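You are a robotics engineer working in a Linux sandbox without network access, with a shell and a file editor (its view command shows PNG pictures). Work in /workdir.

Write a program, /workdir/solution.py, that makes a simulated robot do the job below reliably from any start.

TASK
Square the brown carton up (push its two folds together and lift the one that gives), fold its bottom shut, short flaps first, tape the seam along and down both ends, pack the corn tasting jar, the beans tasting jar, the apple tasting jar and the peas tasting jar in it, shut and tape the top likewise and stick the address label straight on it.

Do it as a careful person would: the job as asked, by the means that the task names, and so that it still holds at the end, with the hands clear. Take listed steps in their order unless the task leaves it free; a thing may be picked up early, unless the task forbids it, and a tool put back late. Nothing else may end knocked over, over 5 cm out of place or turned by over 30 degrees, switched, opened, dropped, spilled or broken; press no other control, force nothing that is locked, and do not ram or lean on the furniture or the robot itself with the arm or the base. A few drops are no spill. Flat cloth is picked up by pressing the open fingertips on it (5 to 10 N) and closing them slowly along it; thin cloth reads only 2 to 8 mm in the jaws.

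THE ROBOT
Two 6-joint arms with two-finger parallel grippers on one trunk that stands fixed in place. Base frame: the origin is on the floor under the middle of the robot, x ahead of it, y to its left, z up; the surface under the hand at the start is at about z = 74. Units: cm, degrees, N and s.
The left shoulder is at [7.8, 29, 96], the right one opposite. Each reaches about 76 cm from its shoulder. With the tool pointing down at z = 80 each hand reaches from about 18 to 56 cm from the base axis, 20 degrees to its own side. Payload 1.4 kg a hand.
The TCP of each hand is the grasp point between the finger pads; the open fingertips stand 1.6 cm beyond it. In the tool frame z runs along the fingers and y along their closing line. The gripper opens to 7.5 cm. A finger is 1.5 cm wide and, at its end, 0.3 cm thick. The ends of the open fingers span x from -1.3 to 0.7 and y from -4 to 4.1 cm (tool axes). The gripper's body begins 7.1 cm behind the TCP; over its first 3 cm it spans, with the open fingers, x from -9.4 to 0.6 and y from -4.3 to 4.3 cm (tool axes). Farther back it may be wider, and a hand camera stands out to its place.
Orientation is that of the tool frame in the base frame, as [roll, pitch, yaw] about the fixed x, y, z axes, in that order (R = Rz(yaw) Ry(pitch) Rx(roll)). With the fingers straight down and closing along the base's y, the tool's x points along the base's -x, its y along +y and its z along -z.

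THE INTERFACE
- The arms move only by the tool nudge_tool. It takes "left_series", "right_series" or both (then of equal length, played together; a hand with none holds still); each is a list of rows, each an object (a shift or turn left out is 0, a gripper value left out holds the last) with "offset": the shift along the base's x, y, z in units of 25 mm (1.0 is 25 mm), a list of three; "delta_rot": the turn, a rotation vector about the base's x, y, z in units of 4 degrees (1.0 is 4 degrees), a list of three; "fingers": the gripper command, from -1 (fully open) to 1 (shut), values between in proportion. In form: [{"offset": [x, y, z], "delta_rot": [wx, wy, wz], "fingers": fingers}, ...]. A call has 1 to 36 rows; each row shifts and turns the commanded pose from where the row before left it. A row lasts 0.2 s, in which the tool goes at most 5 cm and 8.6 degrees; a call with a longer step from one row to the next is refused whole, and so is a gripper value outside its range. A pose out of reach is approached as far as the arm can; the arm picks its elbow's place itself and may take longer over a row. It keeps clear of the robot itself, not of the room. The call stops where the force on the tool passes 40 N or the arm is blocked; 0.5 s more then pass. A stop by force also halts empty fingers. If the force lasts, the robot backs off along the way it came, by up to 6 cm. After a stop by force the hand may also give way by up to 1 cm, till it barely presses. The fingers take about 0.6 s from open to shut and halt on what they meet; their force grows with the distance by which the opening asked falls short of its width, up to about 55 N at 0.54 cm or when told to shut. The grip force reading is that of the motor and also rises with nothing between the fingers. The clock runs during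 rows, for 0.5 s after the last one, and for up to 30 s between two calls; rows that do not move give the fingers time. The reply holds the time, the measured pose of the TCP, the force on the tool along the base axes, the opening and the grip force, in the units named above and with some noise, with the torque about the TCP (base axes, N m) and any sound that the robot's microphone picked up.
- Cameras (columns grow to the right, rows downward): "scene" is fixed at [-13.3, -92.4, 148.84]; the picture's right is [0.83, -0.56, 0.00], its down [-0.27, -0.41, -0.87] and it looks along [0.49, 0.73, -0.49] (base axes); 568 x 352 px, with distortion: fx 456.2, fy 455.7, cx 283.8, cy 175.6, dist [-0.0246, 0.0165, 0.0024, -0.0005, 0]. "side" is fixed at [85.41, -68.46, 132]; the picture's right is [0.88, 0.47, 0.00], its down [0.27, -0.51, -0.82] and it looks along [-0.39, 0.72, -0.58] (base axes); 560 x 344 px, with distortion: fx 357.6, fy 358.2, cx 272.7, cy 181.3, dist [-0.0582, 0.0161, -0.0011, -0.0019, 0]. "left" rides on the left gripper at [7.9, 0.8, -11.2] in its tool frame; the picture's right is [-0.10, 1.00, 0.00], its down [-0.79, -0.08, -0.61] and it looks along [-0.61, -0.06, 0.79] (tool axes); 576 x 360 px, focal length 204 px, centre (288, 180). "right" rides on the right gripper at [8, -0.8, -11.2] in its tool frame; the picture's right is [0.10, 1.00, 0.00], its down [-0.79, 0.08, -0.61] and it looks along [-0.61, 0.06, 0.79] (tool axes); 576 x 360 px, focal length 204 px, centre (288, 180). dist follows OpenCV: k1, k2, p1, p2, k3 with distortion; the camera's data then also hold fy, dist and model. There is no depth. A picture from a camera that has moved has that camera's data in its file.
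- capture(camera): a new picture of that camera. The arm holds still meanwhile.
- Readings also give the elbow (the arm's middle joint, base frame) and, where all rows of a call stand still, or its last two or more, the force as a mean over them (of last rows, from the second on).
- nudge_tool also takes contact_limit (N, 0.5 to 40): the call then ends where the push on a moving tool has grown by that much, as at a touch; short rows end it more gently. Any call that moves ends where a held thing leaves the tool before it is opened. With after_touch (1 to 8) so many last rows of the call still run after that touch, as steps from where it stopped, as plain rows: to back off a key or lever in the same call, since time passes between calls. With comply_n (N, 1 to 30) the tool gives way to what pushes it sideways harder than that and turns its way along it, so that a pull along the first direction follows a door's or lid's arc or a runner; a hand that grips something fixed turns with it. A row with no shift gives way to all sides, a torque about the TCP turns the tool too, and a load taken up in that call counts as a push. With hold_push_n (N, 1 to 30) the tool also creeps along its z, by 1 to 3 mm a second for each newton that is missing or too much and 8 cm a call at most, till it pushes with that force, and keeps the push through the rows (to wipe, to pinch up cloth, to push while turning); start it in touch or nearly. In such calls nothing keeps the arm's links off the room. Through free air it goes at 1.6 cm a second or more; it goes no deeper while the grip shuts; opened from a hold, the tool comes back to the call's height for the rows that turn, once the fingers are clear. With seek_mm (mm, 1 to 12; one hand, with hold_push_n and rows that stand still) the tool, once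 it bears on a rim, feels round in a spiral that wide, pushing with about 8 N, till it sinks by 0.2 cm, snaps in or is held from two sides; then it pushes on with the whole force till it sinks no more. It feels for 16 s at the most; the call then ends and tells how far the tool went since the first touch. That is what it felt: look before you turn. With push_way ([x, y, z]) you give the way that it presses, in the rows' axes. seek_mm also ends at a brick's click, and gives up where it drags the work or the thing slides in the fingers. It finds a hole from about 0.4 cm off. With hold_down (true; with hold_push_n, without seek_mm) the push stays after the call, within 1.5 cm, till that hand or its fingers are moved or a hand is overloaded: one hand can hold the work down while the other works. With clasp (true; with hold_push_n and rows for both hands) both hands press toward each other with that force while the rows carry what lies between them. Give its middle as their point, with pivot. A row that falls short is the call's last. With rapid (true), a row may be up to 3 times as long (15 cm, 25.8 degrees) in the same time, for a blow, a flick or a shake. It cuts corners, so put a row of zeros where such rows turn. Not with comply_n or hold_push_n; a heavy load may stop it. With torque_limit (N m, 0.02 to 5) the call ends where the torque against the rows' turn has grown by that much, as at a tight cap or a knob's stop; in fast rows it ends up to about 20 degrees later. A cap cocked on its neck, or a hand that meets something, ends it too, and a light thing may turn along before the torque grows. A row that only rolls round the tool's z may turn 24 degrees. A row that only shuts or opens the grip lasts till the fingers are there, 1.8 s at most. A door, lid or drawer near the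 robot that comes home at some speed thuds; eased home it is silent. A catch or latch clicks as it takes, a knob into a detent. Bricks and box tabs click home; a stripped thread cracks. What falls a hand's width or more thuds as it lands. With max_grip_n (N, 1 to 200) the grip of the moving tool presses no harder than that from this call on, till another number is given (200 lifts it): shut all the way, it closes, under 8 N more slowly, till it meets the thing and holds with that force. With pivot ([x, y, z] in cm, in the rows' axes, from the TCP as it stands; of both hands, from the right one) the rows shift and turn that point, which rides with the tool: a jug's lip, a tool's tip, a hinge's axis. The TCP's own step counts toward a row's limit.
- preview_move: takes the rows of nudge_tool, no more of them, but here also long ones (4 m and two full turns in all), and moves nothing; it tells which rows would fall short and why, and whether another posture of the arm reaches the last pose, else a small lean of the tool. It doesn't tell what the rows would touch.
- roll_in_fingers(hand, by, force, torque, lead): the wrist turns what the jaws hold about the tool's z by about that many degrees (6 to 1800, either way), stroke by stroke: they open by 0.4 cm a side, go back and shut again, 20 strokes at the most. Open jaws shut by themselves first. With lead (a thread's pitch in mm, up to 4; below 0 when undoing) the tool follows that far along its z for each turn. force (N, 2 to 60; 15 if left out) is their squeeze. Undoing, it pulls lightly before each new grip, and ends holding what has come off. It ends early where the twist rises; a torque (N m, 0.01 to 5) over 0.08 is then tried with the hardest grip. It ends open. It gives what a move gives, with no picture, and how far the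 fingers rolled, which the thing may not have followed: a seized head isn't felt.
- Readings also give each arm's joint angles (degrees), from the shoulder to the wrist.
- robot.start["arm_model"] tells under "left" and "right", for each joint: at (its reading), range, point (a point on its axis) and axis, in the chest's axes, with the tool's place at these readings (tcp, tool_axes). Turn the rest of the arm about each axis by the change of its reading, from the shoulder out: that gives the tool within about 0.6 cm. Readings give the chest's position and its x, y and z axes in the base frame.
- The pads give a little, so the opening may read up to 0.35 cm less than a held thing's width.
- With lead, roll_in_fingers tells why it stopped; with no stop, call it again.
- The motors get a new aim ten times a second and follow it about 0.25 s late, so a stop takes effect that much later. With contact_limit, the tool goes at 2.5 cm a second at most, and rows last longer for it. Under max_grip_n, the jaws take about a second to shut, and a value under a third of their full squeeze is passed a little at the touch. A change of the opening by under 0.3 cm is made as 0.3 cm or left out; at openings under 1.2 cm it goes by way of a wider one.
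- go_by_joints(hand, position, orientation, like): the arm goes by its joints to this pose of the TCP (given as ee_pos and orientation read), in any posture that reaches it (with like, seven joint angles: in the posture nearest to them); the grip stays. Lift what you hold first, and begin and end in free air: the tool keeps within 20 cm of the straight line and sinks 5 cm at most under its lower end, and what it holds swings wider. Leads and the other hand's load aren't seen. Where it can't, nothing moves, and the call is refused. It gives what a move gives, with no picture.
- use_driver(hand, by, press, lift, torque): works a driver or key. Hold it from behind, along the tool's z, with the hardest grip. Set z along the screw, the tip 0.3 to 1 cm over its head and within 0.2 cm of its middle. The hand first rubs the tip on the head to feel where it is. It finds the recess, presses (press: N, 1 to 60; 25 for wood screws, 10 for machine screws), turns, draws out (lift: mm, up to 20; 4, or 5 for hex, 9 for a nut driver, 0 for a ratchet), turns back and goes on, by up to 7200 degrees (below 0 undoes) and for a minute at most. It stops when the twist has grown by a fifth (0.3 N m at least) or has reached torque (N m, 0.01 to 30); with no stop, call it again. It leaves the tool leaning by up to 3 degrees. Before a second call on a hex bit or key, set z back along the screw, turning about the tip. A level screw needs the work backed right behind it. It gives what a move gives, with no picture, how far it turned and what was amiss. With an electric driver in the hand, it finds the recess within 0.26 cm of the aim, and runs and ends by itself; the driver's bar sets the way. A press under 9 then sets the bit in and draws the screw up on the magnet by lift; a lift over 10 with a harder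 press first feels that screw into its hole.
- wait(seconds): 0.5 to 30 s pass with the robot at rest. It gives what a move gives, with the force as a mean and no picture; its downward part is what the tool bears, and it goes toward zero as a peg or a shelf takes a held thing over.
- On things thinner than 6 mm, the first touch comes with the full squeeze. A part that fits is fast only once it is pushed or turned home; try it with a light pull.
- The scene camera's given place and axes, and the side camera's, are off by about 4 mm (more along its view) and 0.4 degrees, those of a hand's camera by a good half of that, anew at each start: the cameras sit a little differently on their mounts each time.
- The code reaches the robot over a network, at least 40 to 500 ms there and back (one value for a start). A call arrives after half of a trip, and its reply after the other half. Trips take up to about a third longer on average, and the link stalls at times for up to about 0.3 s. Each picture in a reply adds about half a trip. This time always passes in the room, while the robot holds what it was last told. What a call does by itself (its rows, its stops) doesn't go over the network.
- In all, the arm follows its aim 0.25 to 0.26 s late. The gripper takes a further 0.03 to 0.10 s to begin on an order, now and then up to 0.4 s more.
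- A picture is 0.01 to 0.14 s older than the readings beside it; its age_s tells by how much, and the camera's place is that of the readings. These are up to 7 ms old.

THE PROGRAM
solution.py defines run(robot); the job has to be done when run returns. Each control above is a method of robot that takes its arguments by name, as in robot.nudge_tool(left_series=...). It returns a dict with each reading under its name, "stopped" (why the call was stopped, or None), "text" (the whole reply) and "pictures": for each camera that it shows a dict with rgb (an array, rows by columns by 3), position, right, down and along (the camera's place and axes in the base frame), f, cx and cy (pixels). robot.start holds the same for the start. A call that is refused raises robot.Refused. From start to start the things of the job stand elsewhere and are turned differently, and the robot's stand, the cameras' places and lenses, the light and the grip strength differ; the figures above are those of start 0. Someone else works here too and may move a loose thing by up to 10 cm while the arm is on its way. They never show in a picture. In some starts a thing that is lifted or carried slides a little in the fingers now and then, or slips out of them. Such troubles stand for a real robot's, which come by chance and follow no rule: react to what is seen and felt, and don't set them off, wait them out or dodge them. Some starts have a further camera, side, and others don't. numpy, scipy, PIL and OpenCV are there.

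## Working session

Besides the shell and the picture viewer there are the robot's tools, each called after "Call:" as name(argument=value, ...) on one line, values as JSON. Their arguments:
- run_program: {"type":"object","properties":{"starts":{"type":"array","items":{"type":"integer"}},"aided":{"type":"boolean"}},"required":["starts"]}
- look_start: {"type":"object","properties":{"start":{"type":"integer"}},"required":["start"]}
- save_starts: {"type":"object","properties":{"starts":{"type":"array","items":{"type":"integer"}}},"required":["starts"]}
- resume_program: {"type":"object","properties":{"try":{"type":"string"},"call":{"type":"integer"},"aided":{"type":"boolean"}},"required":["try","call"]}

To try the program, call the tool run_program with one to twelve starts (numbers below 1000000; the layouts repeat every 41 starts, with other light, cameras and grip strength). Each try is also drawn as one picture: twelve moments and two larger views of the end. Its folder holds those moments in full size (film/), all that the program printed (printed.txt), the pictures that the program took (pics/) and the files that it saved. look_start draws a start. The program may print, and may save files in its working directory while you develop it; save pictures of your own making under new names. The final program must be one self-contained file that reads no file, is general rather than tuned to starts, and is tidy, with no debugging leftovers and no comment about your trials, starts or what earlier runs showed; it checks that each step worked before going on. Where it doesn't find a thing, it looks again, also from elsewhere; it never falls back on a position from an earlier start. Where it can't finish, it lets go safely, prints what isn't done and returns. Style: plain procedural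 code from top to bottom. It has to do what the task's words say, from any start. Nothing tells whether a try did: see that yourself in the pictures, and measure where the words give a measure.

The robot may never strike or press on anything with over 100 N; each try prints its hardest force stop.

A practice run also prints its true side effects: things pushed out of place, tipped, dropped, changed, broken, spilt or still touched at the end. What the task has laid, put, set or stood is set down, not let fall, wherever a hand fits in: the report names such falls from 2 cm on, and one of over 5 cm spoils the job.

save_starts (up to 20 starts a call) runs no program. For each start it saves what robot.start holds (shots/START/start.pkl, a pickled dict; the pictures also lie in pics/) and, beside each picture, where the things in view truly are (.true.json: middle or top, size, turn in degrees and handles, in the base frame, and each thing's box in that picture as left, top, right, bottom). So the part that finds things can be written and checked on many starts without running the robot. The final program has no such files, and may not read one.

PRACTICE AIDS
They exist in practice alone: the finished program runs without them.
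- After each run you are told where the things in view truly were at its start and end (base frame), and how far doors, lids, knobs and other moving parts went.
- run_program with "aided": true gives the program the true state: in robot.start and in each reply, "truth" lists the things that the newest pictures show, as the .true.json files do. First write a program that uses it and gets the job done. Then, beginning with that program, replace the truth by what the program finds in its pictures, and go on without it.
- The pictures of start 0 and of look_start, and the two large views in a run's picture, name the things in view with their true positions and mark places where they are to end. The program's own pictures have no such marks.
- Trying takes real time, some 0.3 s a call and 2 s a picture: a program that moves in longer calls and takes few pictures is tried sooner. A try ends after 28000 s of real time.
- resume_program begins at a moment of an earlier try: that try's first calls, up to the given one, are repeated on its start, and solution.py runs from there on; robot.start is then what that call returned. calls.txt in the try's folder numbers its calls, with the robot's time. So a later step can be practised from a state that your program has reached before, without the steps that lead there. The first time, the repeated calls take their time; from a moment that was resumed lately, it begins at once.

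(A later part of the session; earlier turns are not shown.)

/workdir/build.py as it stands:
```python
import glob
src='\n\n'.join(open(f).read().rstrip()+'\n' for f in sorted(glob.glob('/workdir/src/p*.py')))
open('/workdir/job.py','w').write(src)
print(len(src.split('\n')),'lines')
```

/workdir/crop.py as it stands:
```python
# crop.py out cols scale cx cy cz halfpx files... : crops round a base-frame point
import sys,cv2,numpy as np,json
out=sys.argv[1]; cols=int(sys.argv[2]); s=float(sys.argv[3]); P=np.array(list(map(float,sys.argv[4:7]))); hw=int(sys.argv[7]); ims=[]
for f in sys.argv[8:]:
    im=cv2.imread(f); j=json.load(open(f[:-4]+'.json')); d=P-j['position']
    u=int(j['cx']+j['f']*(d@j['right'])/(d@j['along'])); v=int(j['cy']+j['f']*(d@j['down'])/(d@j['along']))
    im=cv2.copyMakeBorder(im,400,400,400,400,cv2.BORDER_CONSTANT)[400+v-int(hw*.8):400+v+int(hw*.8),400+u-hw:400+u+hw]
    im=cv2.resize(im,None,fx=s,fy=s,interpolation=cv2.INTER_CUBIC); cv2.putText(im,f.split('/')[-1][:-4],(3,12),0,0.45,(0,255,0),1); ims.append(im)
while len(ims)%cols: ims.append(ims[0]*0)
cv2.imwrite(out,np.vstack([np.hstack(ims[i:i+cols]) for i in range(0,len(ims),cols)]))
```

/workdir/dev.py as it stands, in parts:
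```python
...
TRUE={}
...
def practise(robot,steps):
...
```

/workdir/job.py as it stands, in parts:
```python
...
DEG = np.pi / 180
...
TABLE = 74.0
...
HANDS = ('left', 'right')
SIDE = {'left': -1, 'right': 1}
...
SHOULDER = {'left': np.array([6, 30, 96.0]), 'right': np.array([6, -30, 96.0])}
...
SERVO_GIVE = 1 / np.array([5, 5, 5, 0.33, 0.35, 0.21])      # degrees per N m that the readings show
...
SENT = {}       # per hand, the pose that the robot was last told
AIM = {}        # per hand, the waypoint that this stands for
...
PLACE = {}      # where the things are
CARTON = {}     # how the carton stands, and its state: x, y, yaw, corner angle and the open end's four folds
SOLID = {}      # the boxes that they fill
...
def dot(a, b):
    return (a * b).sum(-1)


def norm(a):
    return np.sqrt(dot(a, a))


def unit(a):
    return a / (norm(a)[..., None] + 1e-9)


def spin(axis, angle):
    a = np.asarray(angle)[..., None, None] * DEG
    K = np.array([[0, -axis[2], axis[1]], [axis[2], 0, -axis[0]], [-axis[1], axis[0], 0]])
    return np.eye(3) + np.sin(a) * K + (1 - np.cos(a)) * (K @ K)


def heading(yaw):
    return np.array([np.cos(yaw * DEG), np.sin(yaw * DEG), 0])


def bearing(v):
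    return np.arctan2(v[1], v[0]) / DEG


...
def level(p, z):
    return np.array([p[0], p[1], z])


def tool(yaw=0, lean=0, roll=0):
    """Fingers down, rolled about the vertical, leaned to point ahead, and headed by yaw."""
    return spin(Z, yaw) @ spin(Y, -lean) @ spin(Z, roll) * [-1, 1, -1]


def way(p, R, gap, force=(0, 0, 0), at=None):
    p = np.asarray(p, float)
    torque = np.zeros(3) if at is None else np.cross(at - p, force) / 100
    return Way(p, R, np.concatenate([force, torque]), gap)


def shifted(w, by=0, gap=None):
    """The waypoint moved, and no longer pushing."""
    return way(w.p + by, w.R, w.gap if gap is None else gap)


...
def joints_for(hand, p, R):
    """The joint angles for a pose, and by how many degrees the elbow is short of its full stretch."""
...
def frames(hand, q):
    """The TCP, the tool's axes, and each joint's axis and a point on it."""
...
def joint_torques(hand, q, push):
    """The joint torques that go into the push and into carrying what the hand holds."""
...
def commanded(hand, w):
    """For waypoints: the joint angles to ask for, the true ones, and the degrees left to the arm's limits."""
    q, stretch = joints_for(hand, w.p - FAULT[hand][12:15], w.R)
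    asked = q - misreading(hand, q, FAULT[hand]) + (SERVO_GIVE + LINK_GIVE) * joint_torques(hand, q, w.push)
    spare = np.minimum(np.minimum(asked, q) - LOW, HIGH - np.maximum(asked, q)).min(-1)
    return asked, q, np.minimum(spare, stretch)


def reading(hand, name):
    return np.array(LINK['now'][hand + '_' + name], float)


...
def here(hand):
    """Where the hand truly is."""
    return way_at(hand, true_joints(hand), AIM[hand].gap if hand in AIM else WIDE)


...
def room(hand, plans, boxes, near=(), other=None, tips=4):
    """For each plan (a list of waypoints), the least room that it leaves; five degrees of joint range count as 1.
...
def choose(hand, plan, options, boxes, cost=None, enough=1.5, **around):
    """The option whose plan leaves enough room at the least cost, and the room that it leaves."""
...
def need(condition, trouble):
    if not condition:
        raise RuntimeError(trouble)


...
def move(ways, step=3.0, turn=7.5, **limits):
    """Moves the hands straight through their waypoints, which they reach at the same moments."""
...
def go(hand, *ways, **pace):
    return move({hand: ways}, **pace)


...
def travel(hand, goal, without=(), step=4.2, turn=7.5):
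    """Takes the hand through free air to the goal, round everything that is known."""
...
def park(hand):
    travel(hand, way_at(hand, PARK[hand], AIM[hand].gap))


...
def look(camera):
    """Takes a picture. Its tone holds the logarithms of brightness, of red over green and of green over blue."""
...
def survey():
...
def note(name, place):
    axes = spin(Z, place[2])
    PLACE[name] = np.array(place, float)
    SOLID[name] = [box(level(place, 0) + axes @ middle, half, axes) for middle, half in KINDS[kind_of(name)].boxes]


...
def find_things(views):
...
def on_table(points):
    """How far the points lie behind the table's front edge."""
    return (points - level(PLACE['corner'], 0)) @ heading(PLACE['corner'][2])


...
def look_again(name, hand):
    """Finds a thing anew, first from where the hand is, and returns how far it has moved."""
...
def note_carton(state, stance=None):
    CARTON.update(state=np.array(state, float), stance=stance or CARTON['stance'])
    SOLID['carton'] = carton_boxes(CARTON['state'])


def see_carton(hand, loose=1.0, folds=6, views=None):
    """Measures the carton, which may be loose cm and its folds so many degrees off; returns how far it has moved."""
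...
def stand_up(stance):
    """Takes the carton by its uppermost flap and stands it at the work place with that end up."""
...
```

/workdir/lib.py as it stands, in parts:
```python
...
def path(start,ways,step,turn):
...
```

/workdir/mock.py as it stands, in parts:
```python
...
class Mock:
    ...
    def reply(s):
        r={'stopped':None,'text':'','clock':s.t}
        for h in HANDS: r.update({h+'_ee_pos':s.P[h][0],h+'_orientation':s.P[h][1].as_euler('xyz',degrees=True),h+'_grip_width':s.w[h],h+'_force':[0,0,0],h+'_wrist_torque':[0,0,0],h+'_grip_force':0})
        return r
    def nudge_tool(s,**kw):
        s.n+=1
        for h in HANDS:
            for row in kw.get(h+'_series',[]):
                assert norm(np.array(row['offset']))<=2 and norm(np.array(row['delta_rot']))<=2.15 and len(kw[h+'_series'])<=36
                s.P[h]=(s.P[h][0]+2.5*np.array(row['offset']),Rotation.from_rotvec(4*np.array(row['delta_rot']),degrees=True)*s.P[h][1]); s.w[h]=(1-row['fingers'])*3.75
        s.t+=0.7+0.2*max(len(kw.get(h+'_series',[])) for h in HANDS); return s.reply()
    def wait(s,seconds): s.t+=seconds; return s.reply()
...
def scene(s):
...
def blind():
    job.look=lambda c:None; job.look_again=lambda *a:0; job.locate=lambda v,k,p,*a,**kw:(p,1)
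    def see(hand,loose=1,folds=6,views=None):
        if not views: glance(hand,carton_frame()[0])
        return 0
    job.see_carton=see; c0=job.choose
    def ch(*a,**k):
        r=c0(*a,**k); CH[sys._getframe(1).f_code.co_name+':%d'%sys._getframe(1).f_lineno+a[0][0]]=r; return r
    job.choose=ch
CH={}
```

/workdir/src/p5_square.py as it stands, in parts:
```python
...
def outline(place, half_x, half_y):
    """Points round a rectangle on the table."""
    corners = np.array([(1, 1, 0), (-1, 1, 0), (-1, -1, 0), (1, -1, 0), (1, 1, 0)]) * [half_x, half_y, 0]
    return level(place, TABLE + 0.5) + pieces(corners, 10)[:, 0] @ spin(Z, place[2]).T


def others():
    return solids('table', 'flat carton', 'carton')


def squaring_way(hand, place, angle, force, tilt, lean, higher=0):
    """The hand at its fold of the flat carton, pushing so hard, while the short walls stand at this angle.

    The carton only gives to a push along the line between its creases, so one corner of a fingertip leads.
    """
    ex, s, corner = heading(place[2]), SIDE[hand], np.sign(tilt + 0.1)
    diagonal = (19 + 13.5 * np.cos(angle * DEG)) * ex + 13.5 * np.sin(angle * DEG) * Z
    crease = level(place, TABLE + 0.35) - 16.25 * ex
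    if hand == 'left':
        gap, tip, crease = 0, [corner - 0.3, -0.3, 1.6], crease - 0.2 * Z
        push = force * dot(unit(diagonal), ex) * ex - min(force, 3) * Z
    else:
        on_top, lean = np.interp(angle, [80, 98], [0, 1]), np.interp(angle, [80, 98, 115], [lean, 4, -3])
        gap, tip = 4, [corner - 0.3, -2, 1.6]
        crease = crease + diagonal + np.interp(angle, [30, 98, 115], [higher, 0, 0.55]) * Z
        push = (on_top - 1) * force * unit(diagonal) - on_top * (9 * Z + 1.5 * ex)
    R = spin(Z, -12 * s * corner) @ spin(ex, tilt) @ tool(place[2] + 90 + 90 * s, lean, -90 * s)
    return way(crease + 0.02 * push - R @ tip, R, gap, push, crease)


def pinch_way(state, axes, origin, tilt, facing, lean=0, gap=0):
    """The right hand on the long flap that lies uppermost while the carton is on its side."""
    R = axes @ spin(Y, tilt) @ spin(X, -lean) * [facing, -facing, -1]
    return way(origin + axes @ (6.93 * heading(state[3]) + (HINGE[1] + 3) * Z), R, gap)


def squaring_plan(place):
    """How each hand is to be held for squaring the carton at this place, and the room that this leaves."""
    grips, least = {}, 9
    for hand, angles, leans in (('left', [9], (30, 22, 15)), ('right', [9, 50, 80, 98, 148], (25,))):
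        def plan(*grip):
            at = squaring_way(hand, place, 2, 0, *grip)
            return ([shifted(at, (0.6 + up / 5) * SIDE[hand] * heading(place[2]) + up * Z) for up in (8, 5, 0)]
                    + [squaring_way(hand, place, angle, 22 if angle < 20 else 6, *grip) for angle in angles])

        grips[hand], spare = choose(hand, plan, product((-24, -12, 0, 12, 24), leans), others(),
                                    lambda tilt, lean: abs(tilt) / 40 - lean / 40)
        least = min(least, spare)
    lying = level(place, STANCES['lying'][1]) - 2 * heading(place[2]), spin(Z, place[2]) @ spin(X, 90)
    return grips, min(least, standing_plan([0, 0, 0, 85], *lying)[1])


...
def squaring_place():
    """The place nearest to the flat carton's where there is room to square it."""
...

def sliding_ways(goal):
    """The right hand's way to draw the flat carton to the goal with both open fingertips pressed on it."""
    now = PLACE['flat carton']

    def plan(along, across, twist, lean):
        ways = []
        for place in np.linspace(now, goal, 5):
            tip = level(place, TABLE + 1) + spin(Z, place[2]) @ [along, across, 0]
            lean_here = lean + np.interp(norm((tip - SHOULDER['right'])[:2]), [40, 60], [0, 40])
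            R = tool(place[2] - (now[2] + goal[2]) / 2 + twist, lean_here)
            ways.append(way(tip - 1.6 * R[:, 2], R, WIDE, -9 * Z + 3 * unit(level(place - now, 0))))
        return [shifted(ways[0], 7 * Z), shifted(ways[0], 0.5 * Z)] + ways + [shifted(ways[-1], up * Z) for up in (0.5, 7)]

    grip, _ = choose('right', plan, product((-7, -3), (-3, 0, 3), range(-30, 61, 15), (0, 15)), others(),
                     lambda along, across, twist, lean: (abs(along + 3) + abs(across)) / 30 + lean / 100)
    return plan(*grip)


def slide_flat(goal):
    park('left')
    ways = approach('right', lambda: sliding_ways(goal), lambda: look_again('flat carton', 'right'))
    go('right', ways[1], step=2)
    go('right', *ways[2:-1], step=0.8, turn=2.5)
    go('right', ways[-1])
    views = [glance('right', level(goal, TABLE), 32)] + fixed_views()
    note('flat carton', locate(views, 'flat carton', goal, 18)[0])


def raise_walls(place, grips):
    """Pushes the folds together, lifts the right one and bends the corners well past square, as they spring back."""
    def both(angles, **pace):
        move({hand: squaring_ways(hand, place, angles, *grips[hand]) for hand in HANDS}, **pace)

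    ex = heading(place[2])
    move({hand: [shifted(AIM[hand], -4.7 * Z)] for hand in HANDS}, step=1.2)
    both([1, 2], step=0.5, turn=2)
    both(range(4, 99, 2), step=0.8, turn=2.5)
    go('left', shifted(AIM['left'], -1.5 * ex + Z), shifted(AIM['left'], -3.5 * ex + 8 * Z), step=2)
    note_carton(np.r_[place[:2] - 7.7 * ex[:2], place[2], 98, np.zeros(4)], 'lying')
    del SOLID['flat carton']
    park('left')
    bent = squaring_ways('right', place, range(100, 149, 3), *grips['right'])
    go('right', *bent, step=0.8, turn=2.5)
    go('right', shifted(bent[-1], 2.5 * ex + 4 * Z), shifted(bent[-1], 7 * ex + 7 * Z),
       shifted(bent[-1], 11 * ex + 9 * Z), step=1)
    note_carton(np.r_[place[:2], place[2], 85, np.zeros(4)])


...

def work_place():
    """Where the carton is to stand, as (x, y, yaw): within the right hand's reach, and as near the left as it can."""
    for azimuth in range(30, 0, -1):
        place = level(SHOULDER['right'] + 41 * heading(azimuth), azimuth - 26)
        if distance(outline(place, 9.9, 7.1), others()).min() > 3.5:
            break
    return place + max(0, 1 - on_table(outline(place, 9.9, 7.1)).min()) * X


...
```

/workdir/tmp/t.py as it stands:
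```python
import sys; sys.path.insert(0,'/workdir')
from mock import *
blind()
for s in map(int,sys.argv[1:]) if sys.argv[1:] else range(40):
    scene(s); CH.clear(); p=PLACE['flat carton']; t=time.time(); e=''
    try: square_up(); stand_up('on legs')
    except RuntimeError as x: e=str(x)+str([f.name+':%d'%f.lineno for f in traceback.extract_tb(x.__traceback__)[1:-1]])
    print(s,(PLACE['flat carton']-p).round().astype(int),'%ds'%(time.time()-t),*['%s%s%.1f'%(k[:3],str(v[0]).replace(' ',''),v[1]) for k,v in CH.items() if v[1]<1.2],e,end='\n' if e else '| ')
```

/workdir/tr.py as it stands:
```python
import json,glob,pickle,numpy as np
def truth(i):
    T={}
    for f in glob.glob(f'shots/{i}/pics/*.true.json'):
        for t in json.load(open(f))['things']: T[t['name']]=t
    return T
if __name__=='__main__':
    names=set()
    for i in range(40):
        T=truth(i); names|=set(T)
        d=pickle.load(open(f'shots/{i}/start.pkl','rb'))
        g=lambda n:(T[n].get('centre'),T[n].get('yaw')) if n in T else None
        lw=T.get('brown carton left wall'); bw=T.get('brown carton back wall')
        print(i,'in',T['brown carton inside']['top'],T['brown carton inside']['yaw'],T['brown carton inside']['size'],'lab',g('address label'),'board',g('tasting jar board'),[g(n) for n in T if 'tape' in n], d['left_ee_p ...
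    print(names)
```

Call:
resume_program(try="068_start0", call=46, aided=true)

```text
start 0: the program ran to its end; ended at 134 s after 53 calls; force stops 0; side effects: none; picture: runs/076_start0/film.png
truly, at the start (base frame, cm): corn tasting jar middle [47.7, 7.6, 77.9], turned 75.0 degrees; brown carton inside top [49.9, -12.7, 81.1], turned -87.0 degrees; beans tasting jar middle [50.0, 16.2, 77.9], turned 75.0 degrees; apple tasting jar middle [39.4, 9.8, 77.9], turned 75.0 degrees; peas tasting jar middle [41.7, 18.5, 77.9], turned 75.0 degrees; address label middle [60.7, 15.8, 81.5], turned -85.0 degrees; brown carton left bottom flap middle [46.2, -10.1, 74.8], turned to 0.0 degrees (shut 90.0, open 0.0); brown carton front bottom flap middle [45.9, -12.9, 74.2], turned to 0.0 degrees (shut 90.0, open 0.0); tasting jar board middle [44.7, 13.0, 74.4], turned 75.0 degrees; brown carton left wall middle [53.8, -9.7, 74.8], turned to 2.0 degrees (shut 90.0, open 0.0); brown carton back bottom flap middle [46.5, -26.3, 75.0], turned to 0.0 degrees (shut 90.0, open 0.0); brown carton right bottom flap middle [47.0, -29.1, 74.4], turned to -0.0 degrees (shut 90.0, open 0.0); brown carton back wall middle [54.5, -26.0, 75.0], turned to 178.0 degrees (shut 90.0, open 0.0); brown carton left top flap middle [61.4, -9.4, 74.8], turned to 0.0 degrees (shut 90.0, open 0.0); brown carton right wall middle [54.6, -28.8, 74.4], turned to 2.0 degrees (shut 90.0, open 0.0); brown carton front top flap middle [61.9, -12.2, 74.2], turned to 0.0 degrees (shut 90.0, open 0.0)
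truly, at the end (base frame, cm): brown carton middle [53.8, -7.5, 74.2], turned -89.0 degrees; corn tasting jar middle [47.7, 7.6, 77.9], turned 75.0 degrees; brown carton inside top [49.8, -7.6, 81.1], turned -89.0 degrees; beans tasting jar middle [50.0, 16.2, 77.9], turned 75.0 degrees; apple tasting jar middle [39.4, 9.8, 77.9], turned 75.0 degrees; peas tasting jar middle [41.7, 18.5, 77.9], turned 75.0 degrees; address label middle [60.7, 15.8, 81.5], turned -85.0 degrees; brown carton left wall middle [53.7, -4.8, 74.8], turned to 2.0 degrees (shut 90.0, open 0.0); brown carton right wall middle [54.0, -23.8, 74.4], turned to 2.0 degrees (shut 90.0, open 0.0); brown carton left bottom flap middle [46.1, -4.9, 74.8], turned to 0.0 degrees (shut 90.0, open 0.0); brown carton left top flap middle [61.4, -4.7, 74.8], turned to 0.0 degrees (shut 90.0, open 0.0); brown carton back wall middle [53.9, -21.0, 75.0], turned to 178.0 degrees (shut 90.0, open 0.0); brown carton right bottom flap middle [46.4, -23.9, 74.4], turned to -0.0 degrees (shut 90.0, open 0.0); brown carton right top flap middle [61.6, -23.7, 74.4], turned to -0.0 degrees (shut 90.0, open 0.0); brown carton front bottom flap middle [45.8, -7.6, 74.2], turned to 0.0 degrees (shut 90.0, open 0.0); tasting jar board middle [44.7, 13.0, 74.4], turned 75.0 degrees
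truly, parts that move: brown carton left bottom flap turns from 90 (shut) to 0 (open) degrees: 0 at the start, 0 to 0 on the way, 0 at the end; brown carton front bottom flap turns from 90 (shut) to 0 (open) degrees: 0 at the start, 0 to 0 on the way, 0 at the end; brown carton left wall turns from 90 (shut) to 0 (open) degrees: 2 at the start, 2 to 2 on the way, 2 at the end; brown carton back bottom flap turns from 90 (shut) to 0 (open) degrees: 0 at the start, 0 to 0 on the way, 0 at the end; brown carton right bottom flap turns from 90 (shut) to 0 (open) degrees: -0 at the start, -0 to -0 on the way, -0 at the end; brown carton back wall turns from 90 (shut) to 0 (open) degrees: 178 at the start, 178 to 178 on the way, 178 at the end; brown carton left top flap turns from 90 (shut) to 0 (open) degrees: 0 at the start, 0 to 0 on the way, 0 at the end; brown carton right wall turns from 90 (shut) to 0 (open) degrees: 2 at the start, 2 to 2 on the way, 2 at the end
28 0 [ 54.2 -19.2 -87.4] d31.9 z [0.41 0.66] [3.52 3.37 0.8 ] F [0. 0.] 2.0 2.0 2.0 2.0
28 -0.2 [ 54.  -17.5 -88. ] d31.9 z [0.35 0.57] [3.25 3.38 0.8 ] F [-0.  0.] 2.0 2.0 2.0 2.0
skip 28
15 0 [ 53.7 -15.2 -89. ] d27.3 z [0.7  1.23] [0.7  1.23 0.8 ] F [ 2. -0.]
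skip 28
skip 15
skip 28
== x n99 t133
```

```bash
cd /workdir && sed -E 's/ T\[[^]]*\]//g' runs/076_start0/trace.txt | cut -c1-170 | sed -n '3,6p;13,16p;24,26p'; ls runs/076_start0/pics | grep png | head -8 | tr '\n' ' '; P=runs/076_start0/pics; python3 crop.py tmp/a.png 3 3 54 -12 75 70 $(ls $P/*scene.png | sed -n '1p;2p;5p')
```

```text
49 test l tip[53.9 -2.8 74.3] d[-0.2  0.   0.2] F[-3  2  0] w0.0 r tip[ 55.4 -33.5  75.7] d[-0.1 -0.1 -0.2] F[ 1 -2 -1] w4.0
50 test l tip[53.9 -2.9 74.3] d[-0.2 -0.3  0.3] F[-2  6  3] w0.0 r tip[ 55.5 -33.5  75.7] d[-0.1  0.1 -0.2] F[-1 -6  0] w4.0
51 test l tip[54.  -5.7 75.4] d[-0.  -2.8  1.3] F[-4  1  1] w0.0 r tip[ 54.1 -29.8  77.9] d[-1.3  3.3  0.3] F[1 0 0] w4.0
53 test l tip[54.1 -7.1 76.2] d[ 0.  -4.   2.1] F[-4  2  1] w0.0 r tip[ 53.4 -28.2  78.3] d[-2.   4.8  0.7] F[1 0 0] w4.0
66 test l tip[53.9 -1.1 74.3] d[-0.1  0.   0.2] F[-4  3  2] w0.0 r tip[ 55.1 -31.8  75.6] d[-0.  -0.1 -0. ] F[ 1 -2  1] w4.0
67 test l tip[53.8 -1.3 74.3] d[-0.2 -0.2  0.3] F[2 5 5] w0.0 r tip[ 55.1 -31.9  75.6] d[-0.1  0.  -0.1] F[ 1 -8 -1] w4.0
68 test l tip[53.8 -3.9 75.2] d[-0.2 -2.6  1.1] F[ 3 -1 -1] w0.0 r tip[ 53.8 -28.2  77.8] d[-1.3  3.3  0.4] F[1 0 0] w4.0
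70 test l tip[54.  -5.4 76.4] d[-0.  -4.   2.2] F[-2  1  0] w0.0 r tip[ 53.3 -26.7  78.2] d[-1.7  4.6  0.8] F[ 2  0 -1] w4.0
86 test l tip[54.1  1.  74.6] d[ 0.  -0.2  0.3] F[-2  1  0] w0.0 r tip[ 54.5 -29.5  76. ] d[-0.1 -0.   0.1] F[ 1 -1  0] w4.0
87 test l tip[53.8 -1.1 74.8] d[-0.3 -2.3  0.6] F[-3  2  0] w0.0 r tip[ 54.  -27.2  76.4] d[-0.6  2.2  0.5] F[-2  0  0] w4.0
88 test l tip[53.9  0.1 74.7] d[-0.1 -1.3  0.4] F[ 2 -3  2] w0.0 r tip[ 54.3 -29.   76.2] d[-0.3  0.7  0.3] F[2 0 0] w4.0
066_scene.png 068_scene.png 070_scene.png 072_scene.png 075_right.png 076_scene.png 077_side.png 084_scene.png 
```

View /workdir/tmp/a.png

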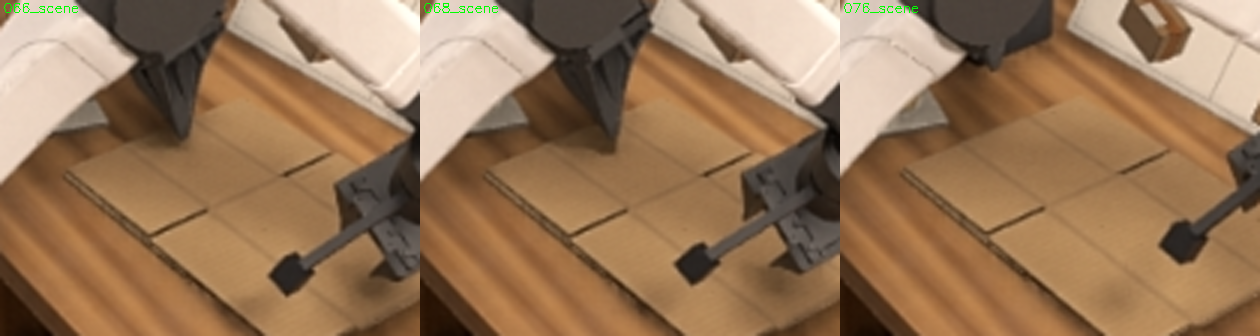

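```bash
cd /workdir && python3 - <<'EOF'
s=open('src/p5_square.py').read()
a=s.index('def squaring_way'); b=s.index('def pinch_way')
s=s[:a]+'''def squaring_way(hand, place, angle, force, tilt, lean, higher=0):
    """The hand at its fold of the flat carton, pushing so hard, while the short walls stand at this angle."""
    ex, s = heading(place[2]), SIDE[hand]
    diagonal = (19 + 13.5 * np.cos(angle * DEG)) * ex + 13.5 * np.sin(angle * DEG) * Z
    crease = level(place, TABLE + 0.35) - 16.25 * ex
    if hand == 'left':
        gap, tip, crease = 0, [0.2, -0.3, 1.6], crease - 0.35 * Z
        push = force * dot(unit(diagonal), ex) * ex - 5 * Z
    else:
        on_top, lean = np.interp(angle, [80, 98], [0, 1]), np.interp(angle, [80, 98, 115], [lean, 4, -3])
        gap, tip = 4, [0.2, -2, 1.6]
        crease = crease + diagonal + np.interp(angle, [30, 98, 115], [higher, 0, 0.45]) * Z
        push = (on_top - 1) * force * unit(diagonal) - on_top * (9 * Z + 1.5 * ex)
    R = spin(ex, tilt) @ tool(place[2] + 90 + 90 * s, lean, -90 * s)
    return way(crease + 0.02 * level(push, 0) - R @ tip, R, gap, push, crease)


'''+s[b:]
open('src/p5_square.py','w').write(s)
EOF
python3 build.py; cat > solution.py <<'EOF'
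import sys; sys.path.insert(0,'/workdir')
from dev import *
def ang():
    look('scene'); return round(180-TRUE['back wall']['now'],1)
E={'left':np.array([0.2,-.3,1.6]),'right':np.array([0.2,-2,1.6])}
def tip(h): return here(h).p+here(h).R@E[h]
def test():
    PLACE['work']=work_place()
    for la,hi in [(25,0.8),(25,0.6),(25,0.45),(15,0.7),(25,0.7),(15,0.55),(25,0.95),(25,1.1)]:
        look_again('flat carton','right') if AIM['right'].p[2]<88 else 0
        place=PLACE['flat carton']; ex=heading(place[2]); grips={'left':(20 if la<20 else 8,la),'right':(24,25)}; up=-0.95
        def at(angle,F): return {h:[squaring_way(h,place,angle,F,*grips[h],up)] for h in HANDS}
        w=at(2,0); rm=room('left',[w['left']],others())[0]
        if rm<0.2: print('skip',la); continue
        for h in ('right','left'): travel(h,shifted(w[h][0],1.5*SIDE[h]*ex+5*Z))
        move({h:[shifted(w[h][0],(0.7+0.3*SIDE[h])*SIDE[h]*ex+0.6*Z),way(w[h][0].p+(0.7+0.3*SIDE[h])*SIDE[h]*ex,w[h][0].R,w[h][0].gap,-4*Z)] for h in HANDS},step=0.8)
        z0=[tip(h)[2]-74 for h in HANDS]; up=z0[1]+hi-0.82
        go('right',shifted(at(2,0)['right'][0],ex),step=0.4); e=tip('right')[2]-74-z0[1]-hi; up-=e
        place=place-np.r_[0.3*ex[:2],0]
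        move(at(2,3),step=0.4,turn=2); z=tip('right')[2]-74-z0[1]
        move(at(2,8),step=0.5,turn=2); o=[]
        for a,F in ((2,12),(9,12),(9,17),(9,23),(9,23)):
            dd=(tip('right')-tip('left'))@ex
            if dd>31: move(at(a,F),step=0.5,turn=2); o.append(ang())
        f=[reading(h,'force')[1] for h in HANDS]; z2=[tip(h)[2]-74-k for h,k in zip(HANDS,z0)]+[TRUE['back wall']['pivot'][2]-74]
        move(at(2,1),step=0.8); move({h:[shifted(AIM[h],0.3*SIDE[h]*ex+1.5*Z),shifted(AIM[h],1.5*SIDE[h]*ex+7*Z)] for h in HANDS})
        print(la,hi,place.round(1),'d%.1f'%dd,'z0',np.round(z0,2),'e%.2f z%.2f'%(e,z),np.round(z2,2),'F',np.round(f),*o)
def run(robot): practise(robot,[('found',lambda:find_things(survey())),('x',test)])
EOF
python3 -c "
from mock import *
blind(); import solution; solution.look=lambda c:0; solution.look_again=job.look_again; TRUE['back wall']={'now':177,'pivot':[0,0,0]}
for s in (0,): scene(s); solution.test()
for h,g in (('left',(8,25)),('left',(20,15)),('right',(24,25))): print(commanded(h,squaring_way(h,PLACE['flat carton'],9,23,*g))[2])" 2>&1| cut -c1-120 | tail -7
```

```text
1220 lines
25 0.7 [ 54.2 -18.9 -87. ] d27.9 z0 [-0.81 -0.71] e0.00 z0.80 [  0.89   1.01 -74.  ] F [0. 0.]
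15 0.55 [ 54.2 -18.9 -87. ] d27.5 z0 [-0.79 -0.71] e0.00 z0.65 [  0.95   0.86 -74.  ] F [0. 0.]
25 0.95 [ 54.2 -18.9 -87. ] d27.9 z0 [-0.81 -0.71] e0.00 z1.05 [  0.89   1.26 -74.  ] F [0. 0.]
25 1.1 [ 54.2 -18.9 -87. ] d27.9 z0 [-0.81 -0.71] e0.00 z1.20 [  0.89   1.41 -74.  ] F [0. 0.]
3.2439584470962473
21.488764516196113
44.23804215688571
```

Call:
resume_program(try="068_start0", call=46, aided=true)

```text
start 0: the program ran to its end; ended at 229 s after 140 calls; force stops 0; side effects: none; picture: runs/077_start0/film.png
truly, at the start (base frame, cm): corn tasting jar middle [47.7, 7.6, 77.9], turned 75.0 degrees; brown carton inside top [49.9, -12.7, 81.1], turned -87.0 degrees; beans tasting jar middle [50.0, 16.2, 77.9], turned 75.0 degrees; apple tasting jar middle [39.4, 9.8, 77.9], turned 75.0 degrees; peas tasting jar middle [41.7, 18.5, 77.9], turned 75.0 degrees; address label middle [60.7, 15.8, 81.5], turned -85.0 degrees; brown carton left bottom flap middle [46.2, -10.1, 74.8], turned to 0.0 degrees (shut 90.0, open 0.0); brown carton front bottom flap middle [45.9, -12.9, 74.2], turned to 0.0 degrees (shut 90.0, open 0.0); tasting jar board middle [44.7, 13.0, 74.4], turned 75.0 degrees; brown carton left wall middle [53.8, -9.7, 74.8], turned to 2.0 degrees (shut 90.0, open 0.0); brown carton back bottom flap middle [46.5, -26.3, 75.0], turned to 0.0 degrees (shut 90.0, open 0.0); brown carton right bottom flap middle [47.0, -29.1, 74.4], turned to -0.0 degrees (shut 90.0, open 0.0); brown carton back wall middle [54.5, -26.0, 75.0], turned to 178.0 degrees (shut 90.0, open 0.0); brown carton left top flap middle [61.4, -9.4, 74.8], turned to 0.0 degrees (shut 90.0, open 0.0); brown carton right wall middle [54.6, -28.8,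 74.4], turned to 2.0 degrees (shut 90.0, open 0.0); brown carton front top flap middle [61.9, -12.2, 74.2], turned to 0.0 degrees (shut 90.0, open 0.0)
truly, at the end (base frame, cm): brown carton middle [54.6, -12.7, 74.2], turned -88.0 degrees; corn tasting jar middle [47.7, 7.6, 77.9], turned 75.0 degrees; brown carton inside top [50.6, -12.8, 81.1], turned -88.0 degrees; beans tasting jar middle [50.0, 16.2, 77.9], turned 75.0 degrees; apple tasting jar middle [39.4, 9.8, 77.9], turned 75.0 degrees; peas tasting jar middle [41.7, 18.5, 77.9], turned 75.0 degrees; address label middle [60.7, 15.8, 81.5], turned -85.0 degrees; brown carton right wall middle [55.2, -28.9, 74.4], turned to 2.0 degrees (shut 90.0, open 0.0); brown carton back wall middle [55.1, -26.2, 75.0], turned to 178.0 degrees (shut 90.0, open 0.0); brown carton left wall middle [54.5, -9.9, 74.8], turned to 2.0 degrees (shut 90.0, open 0.0); brown carton right bottom flap middle [47.6, -29.2, 74.4], turned to -0.0 degrees (shut 90.0, open 0.0); brown carton back bottom flap middle [47.1, -26.5, 75.0], turned to 0.0 degrees (shut 90.0, open 0.0); brown carton right top flap middle [62.8, -28.6, 74.4], turned to -0.0 degrees (shut 90.0, open 0.0); brown carton left bottom flap middle [46.9, -10.2, 74.8], turned to 0.0 degrees (shut 90.0, open 0.0); brown carton left top flap middle [62.1, -9.6, 74.8], turned to 0.0 degrees (shut 90.0, open 0.0); brown carton back top flap middle [63.1, -25.8, 75.0], turned to 0.0 degrees (shut 90.0, open 0.0)
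truly, parts that move: brown carton left bottom flap turns from 90 (shut) to 0 (open) degrees: 0 at the start, 0 to 0 on the way, 0 at the end; brown carton front bottom flap turns from 90 (shut) to 0 (open) degrees: 0 at the start, 0 to 0.2 on the way, 0.2 at the end; brown carton left wall turns from 90 (shut) to 0 (open) degrees: 2 at the start, 2 to 8.9 on the way, 2 at the end; brown carton back bottom flap turns from 90 (shut) to 0 (open) degrees: 0 at the start, 0 to 0 on the way, 0 at the end; brown carton right bottom flap turns from 90 (shut) to 0 (open) degrees: -0 at the start, -0 to -0 on the way, -0 at the end; brown carton back wall turns from 90 (shut) to 0 (open) degrees: 178 at the start, 171.1 to 178 on the way, 178 at the end; brown carton left top flap turns from 90 (shut) to 0 (open) degrees: 0 at the start, 0 to 0 on the way, 0 at the end; brown carton right wall turns from 90 (shut) to 0 (open) degrees: 2 at the start, 2 to 8.9 on the way, 2 at the end
25 0.8 [ 54.2 -18.9 -87.4] d32.3 z0 [-0.19  0.05] e-0.12 z0.90 [-0.22  2.41  2.4 ] F [ 21. -17.] 2.0 2.0 8.5 8.9 8.8
25 0.6 [ 54.2 -18.2 -87.4] d32.3 z0 [-0.23  0.06] e-0.04 z0.78 [-0.15  2.06  2.3 ] F [ 22. -19.] 2.0 2.0 7.8 8.4 8.4
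25 0.45 [ 54.1 -17.6 -87.4] d32.3 z0 [-0.2   0.02] e-0.09 z0.73 [-0.2   1.98  2.2 ] F [ 20. -18.] 2.0 2.0 7.7 7.7 7.7
15 0.7 [ 54.2 -17.  -87.1] d25.1 z0 [-0.19  0.04] e-0.14 z0.89 [0.9  2.91 0.8 ] F [ 0. -1.] 2.0 2.0
25 0.7 [ 54.6 -17.6 -87.9] d32.3 z0 [-0.24  0.07] e0.03 z0.85 [-0.16  2.1   2.2 ] F [ 20. -19.] 2.0 2.0 7.8 7.8 7.8
15 0.55 [ 54.6 -17.  -87.9] d32.5 z0 [-0.22  0.02] e0.08 z0.62 [-0.13  1.88  2.3 ] F [ 20. -18.] 2.0 2.0 2.0 8.2 8.3
25 0.95 [ 54.5 -16.5 -87.9] d28.4 z0 [-0.22  0.06] e-0.09 z1.30 [0.17 1.61 0.8 ] F [-1. -1.]
25 1.1 [ 54.6 -17.8 -87.9] d28.2 z0 [-0.21  0.07] e0.16 z1.15 [0.33 1.37 0.8 ] F [-2.  1.]
== x n186 t229
```

```bash
cd /workdir && python3 - <<'EOF'
s=open('src/p5_square.py').read()
a=s.index('def raise_walls'); b=s.index('def work_place')
s=s[:a]+'''def raise_walls(place, grips, height):
    """Pushes the folds together and lifts the right one; False, with the hands off again, if it does not give.

    It only gives to a push along the line between its creases, so both fingertips first feel for the table.
    """
    def both(angles, forces):
        move({hand: [squaring_way(hand, place, angle, force, *grips[hand], higher) for angle, force in zip(angles, forces)]
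              for hand in HANDS}, step=0.7, turn=2.5)

    def fingertip(hand):
        return here(hand).p + here(hand).R @ PUSHER[hand]

    ex, higher = heading(place[2]), -0.9
    beside = {hand: shifted(squaring_way(hand, place, 2, 0, *grips[hand], higher), off * ex)
              for hand, off in (('left', -0.7), ('right', 1))}
    move({hand: [shifted(w, 0.6 * Z), way(w.p, w.R, w.gap, -4 * Z)] for hand, w in beside.items()}, step=0.8)
    higher = np.clip(fingertip('right')[2] - TABLE, -0.7, 0.5) + height - 0.82
    go('right', shifted(beside['right'], (higher + 0.9) * Z), step=0.4)
    place = place - 0.5 * ex
    for angles, forces, span in (([2, 2], [3, 9], 32.3), ([9, 9], [13, 19], 32.3), ([16, 28, 40], [18, 12, 8], 30.6)):
        both(angles, forces)
        if abs(norm(fingertip('right') - fingertip('left')) - span) > 1.1:
            both([angles[-1], 2], [2, 1])
            move({hand: [shifted(AIM[hand], 1.5 * Z), shifted(w, 6 * Z)] for hand, w in beside.items()}, step=1.5)
            return False
    both(range(42, 99, 4), [6] * 15)
    note_carton(np.r_[place[:2] - 7.7 * ex[:2], place[2], 98, np.zeros(4)], 'lying')
    PLACE['flat carton'] = place
    del SOLID['flat carton']
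    return True


def overbend(place, grip):
    """Bends the corners well past square, since they spring back."""
    ex = heading(place[2])
    go('left', shifted(AIM['left'], -0.7 * ex + Z), shifted(AIM['left'], -2.2 * ex + 8 * Z), step=2)
    park('left')
    bent = [squaring_way('right', place + np.interp(angle, [120, 150], [0, 6.5]) * ex, angle, 0, *grip)
            for angle in range(100, 149, 3)]
    go('right', *bent, step=0.8, turn=2.5)
    go('right', shifted(bent[-1], 2.5 * ex + 4 * Z), shifted(bent[-1], 7 * ex + 7 * Z),
       shifted(bent[-1], 11 * ex + 9 * Z), step=1)
    note_carton(np.r_[place, 85, np.zeros(4)])


def square_up():
    PLACE['work'] = work_place()
    heights = [0.55, 0.4, 0.7, 0.55, 0.25]
    for _ in range(9):
        goal = squaring_place()
        if (goal != PLACE['flat carton']).any():
            slide_flat(goal)
            continue
        grips, _ = squaring_plan(goal)
        ready = {hand: shifted(squaring_way(hand, goal, 2, 0, *grips[hand]), 1.6 * SIDE[hand] * heading(goal[2]) + 5 * Z)
                 for hand in ('right', 'left')}
        for hand in ready:
            travel(hand, ready[hand])
        if look_again('flat carton', 'right') < 0.7:
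            travel('right', ready['right'])
            if raise_walls(PLACE['flat carton'], grips, heights.pop(0)):
                overbend(PLACE['flat carton'], grips['right'])
                see_carton('right', loose=2.5, folds=3)
                need(CARTON['state'][3] > 70, 'the carton does not stay square')
                return
            need(heights, 'the carton does not open')
    need(False, 'there is no room to square the carton')


'''+s[b:]
s=s.replace("def squaring_way(","PUSHER = {'left': (0.2, -0.3, 1.6), 'right': (0.2, -2, 1.6)}      # the fingertips that push on the folds\n\n\ndef squaring_way(")
s=s.replace("gap, tip, crease = 0, [0.2, -0.3, 1.6], crease - 0.35 * Z","gap, crease = 0, crease - 0.35 * Z").replace("""        gap, tip = 4, [0.2, -2, 1.6]
        crease = crease + diagonal""","""        gap, crease = 4, crease + diagonal""").replace("- R @ tip, R, gap, push, crease)","- R @ PUSHER[hand], R, gap, push, crease)")
s=s.replace("(30, 22, 15))","(27, 21))")
open('src/p5_square.py','w').write(s)
EOF
python3 build.py; cat > tmp/t2.py <<'EOF'
import sys; sys.path.insert(0,'/workdir')
from mock import *
blind()
for s in range(40):
    scene(s); PLACE['work']=work_place(); p=PLACE['flat carton']; g=squaring_place()
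    if (g!=p).any(): print(s,p.round().astype(int),(g-p).round().astype(int),'%.1f'%squaring_plan(g)[1],end=' was '); CH.clear(); squaring_plan(p); print(*['%s%.1f'%(k[:3]+k[-1],v[1]) for k,v in CH.items()],'edge%.1f'%on_table(outline(p,16.5,4.5)).min())
EOF
python3 tmp/t2.py
```

```text
1250 lines
1 [ 39 -34 -58] [ 1  6 -7] 1.2 was squl2.2 squr-3.1 star2.1 edge4.9
3 [ 37 -23 -67] [ 1 -1 12] 1.3 was squl1.3 squr3.1 star-2.2 edge7.7
4 [ 50 -15 -89] [-4  3 -6] 1.5 was squl2.2 squr-1.2 star2.8 edge19.9
5 [  52  -24 -101] [-6  0  6] 1.6 was squl0.3 squr1.4 star2.5 edge15.6
6 [  32   -9 -128] [ 4 -5  3] 1.6 was squl-0.3 squr0.3 star1.4 edge3.0
8 [ 50 -18 -66] [-4  2  1] 1.2 was squl1.9 squr-0.2 star2.1 edge15.3
10 [  44  -18 -142] [-4  0 17] 1.7 was squl-15.8 squr1.7 star3.3 edge2.9
11 [ 38 -18 -53] [0 0 8] 1.7 was squl2.1 squr2.2 star0.7 edge5.4
13 [ 32  -6 -92] [ 4 -2 -3] 1.2 was squl1.5 squr4.0 star-0.2 edge7.6
14 [ 42 -22 -87] [-4  0 -8] 1.5 was squl2.4 squr-1.7 star1.2 edge14.8
15 [ 43 -19 -58] [1 3 3] 1.3 was squl3.9 squr-0.9 star1.6 edge11.6
16 [  36  -17 -132] [ 0 -1  7] 1.3 was squl1.8 squr0.5 star3.7 edge1.3
19 [ 37 -31 -99] [ 1  1 34] 1.3 was squl1.3 squr-0.8 star0.5 edge17.2
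20 [ 52 -25 -60] [-6  1 -5] 1.4 was squl2.1 squr-10.6 star1.7 edge7.1
21 [  44  -31 -123] [-8 -1 18] 0.8 was squl-11.4 squr1.8 star4.0 edge6.3
22 [ 46 -14 -80] [ 0 -2 15] 1.2 was squl-0.1 squr2.4 star2.2 edge16.5
24 [ 49 -17 -49] [ -3  -1 -16] 1.4 was squl1.5 squr-9.5 star2.1 edge5.9
25 [ 51 -17 -67] [-7  1 12] 1.8 was squl2.0 squr-1.1 star2.1 edge13.6
30 [ 39 -15 -40] [ -1  -1 -45] 1.2 was squl1.6 squr-5.5 star1.4 edge23.2
31 [  49  -12 -115] [-3 -4  0] 1.9 was squl0.1 squr-0.4 star5.2 edge10.5
33 [  45   -6 -119] [-1 -2 14] 1.4 was squl-0.9 squr-3.6 star6.0 edge5.7
34 [ 49 -30 -17] [ -9   4 -48] 0.8 was squl-4.5 squr-26.7 star2.1 edge3.1
35 [ 52 -22 -70] [-6  0  5] 1.7 was squl3.2 squr-3.2 star2.1 edge21.0
36 [53 -7 15] [ -7  -1 -70] 1.4 was squl-9.8 squr-42.0 star1.4 edge9.6
37 [  49  -27 -106] [-7 -3 11] 1.2 was squl-1.3 squr1.2 star2.6 edge11.0
38 [ 47 -20 -81] [ -1   0 -14] 1.6 was squl-0.2 squr2.6 star1.5 edge14.5
39 [ 43 -13 -41] [-3  1 -4] 1.3 was squl2.4 squr-3.4 star2.1 edge10.0
```

```bash
cd /workdir && python3 - <<'EOF'
s=open('src/p5_square.py').read()
a=s.index('def sliding_ways'); b=s.index('def raise_walls')
s=s[:a]+'''def sliding_ways(goal):
    """For each hand, its way to draw the flat carton to the goal with the fingertips pressed on it."""
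    now, ways = PLACE['flat carton'], {}
    for hand, spots in (('left', (-14, -9)), ('right', (4, 9, 13))):
        def plan(along, across, twist, lean, roll):
            tips = [level(place, TABLE + 0.9) + spin(Z, place[2]) @ [along, across, 0] for place in np.linspace(now, goal, 5)]
            R = tool(bearing(tips[2] - SHOULDER[hand]) + twist, lean, roll)
            drawn = [way(tip - 1.6 * R[:, 2], R, 0, -7 * Z + 2.3 * unit(tip - last)) for last, tip in zip(tips[:1] + tips, tips)]
            return [shifted(drawn[0], up * Z) for up in (6, 0.7)] + drawn + [shifted(drawn[-1], up * Z) for up in (0.7, 6)]

        options = product(spots, (-8, -3, 2), (-25, 0, 25), (0, 20, 40, 55), (-50, 0, 50))
        grip, _ = choose(hand, plan, options, others(), other=ways.get('left'),
                         cost=lambda along, across, twist, lean, roll: (abs(across) - abs(along)) / 30 + (lean + abs(roll)) / 200)
        ways[hand] = plan(*grip)
    return ways


def slide_flat(goal):
    ways = sliding_ways(goal)
    for hand in HANDS:
        park(hand)
    for hand in HANDS:
        travel(hand, ways[hand][0])
    if look_again('flat carton', 'right') < 1.5:
        travel('right', ways['right'][0])
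        for part, step in ((slice(1, 2), 2), (slice(2, -1), 0.8), (slice(-1, None), 2)):
            move({hand: ways[hand][part] for hand in HANDS}, step=step)
        note('flat carton', goal)
        look_again('flat carton', 'right')


'''+s[b:]
open('src/p5_square.py','w').write(s)
s=open('mock.py').read()
s=s.replace("    job.see_carton=see;","    job.norm_=job.norm\n    job.see_carton=see;")
s=s.replace("""        s.t+=0.7+""","""        for h in HANDS:
            if h+'_series' in kw and AIM[h].push.any():
                q=joints_for(h,*SENT[h])[0]-SERVO_GIVE*joint_torques(h,commanded(h,AIM[h])[1],AIM[h].push); p,R=frames(h,q)[:2]; s.P[h]=(p,Rotation.from_matrix(R))
            elif h+'_series' in kw: s.P[h]=(SENT[h][0],Rotation.from_matrix(SENT[h][1]))
        s.t+=0.7+""")
open('mock.py','w').write(s)
EOF
python3 build.py; time python3 tmp/t.py
```

```text
1253 lines
0 [0 0 0] 0s | 1 [ 1  6 -7] 2s | 2 [0 0 0] 0s | 3 [ 0 -1 12] 1s | 4 [-3  4 -6] 1s | 5 [-6  0  6] 0s | 6 [ 4 -5  3] 3s | 7 [0 0 0] 0s squ(12,21)1.2 | 8 [-4  2  1] 0s | 9 [0 0 0] 0s | 10 [-4  0 17] 1s | 11 [-1  1  8] 1s | 12 [0 0 0] 0s | 13 [ 4 -2 -3] 2s | 14 [-4  1 -8] 2s | 15 [0 3 3] 1s | 16 [ 0 -1  7] 0s | 17 [0 0 0] 0s squ(12,25)0.9 sta(-12,-1,0,8)1.2 | 18 [0 0 0] 0s sta(12,1,180,8)1.1 | 19 [ 1  2 34] 7s | 20 [-6  2 -5] 1s | 21 [-8 -1 18] 8s squ(12,21)1.2 sta(0,1,180,8)0.6 | 22 [ 0 -1 15] 1s | 23 [0 0 0] 0s | 24 [ -3   0 -16] 1s | 25 [-8  2 12] 2s | 26 [0 0 0] 0s | 27 [0 0 0] 0s | 28 [0 0 0] 0s squ(24,21)0.9 | 29 [0 0 0] 0s squ(12,21)1.0 | 30 [ -1   0 -45] 12s | 31 [-2 -3  0] 1s | 32 [0 0 0] 0s squ(12,21)0.8 | 33 [-1 -2 14] 1s | 34 [ -9   4 -48] 6s | 35 [-7  0  5] 0s | 36 [ -7   0 -70] 1s | 37 [-7 -3 11] 2s sta(0,1,180,8)1.1 | 38 [  0   0 -14] 1s | 39 [-3  1 -4] 1s | 
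real	1m16.605s
user	1m16.041s
sys	0m0.748s
```

```bash
cd /workdir && cat > solution.py <<'EOF'
import sys; sys.path.insert(0,'/workdir')
from dev import *
def run(robot): practise(robot,[('found',lambda:find_things(survey())),('squared',square_up),('stood',lambda:stand_up('on legs'))])
EOF
```

```text
(no output)
```

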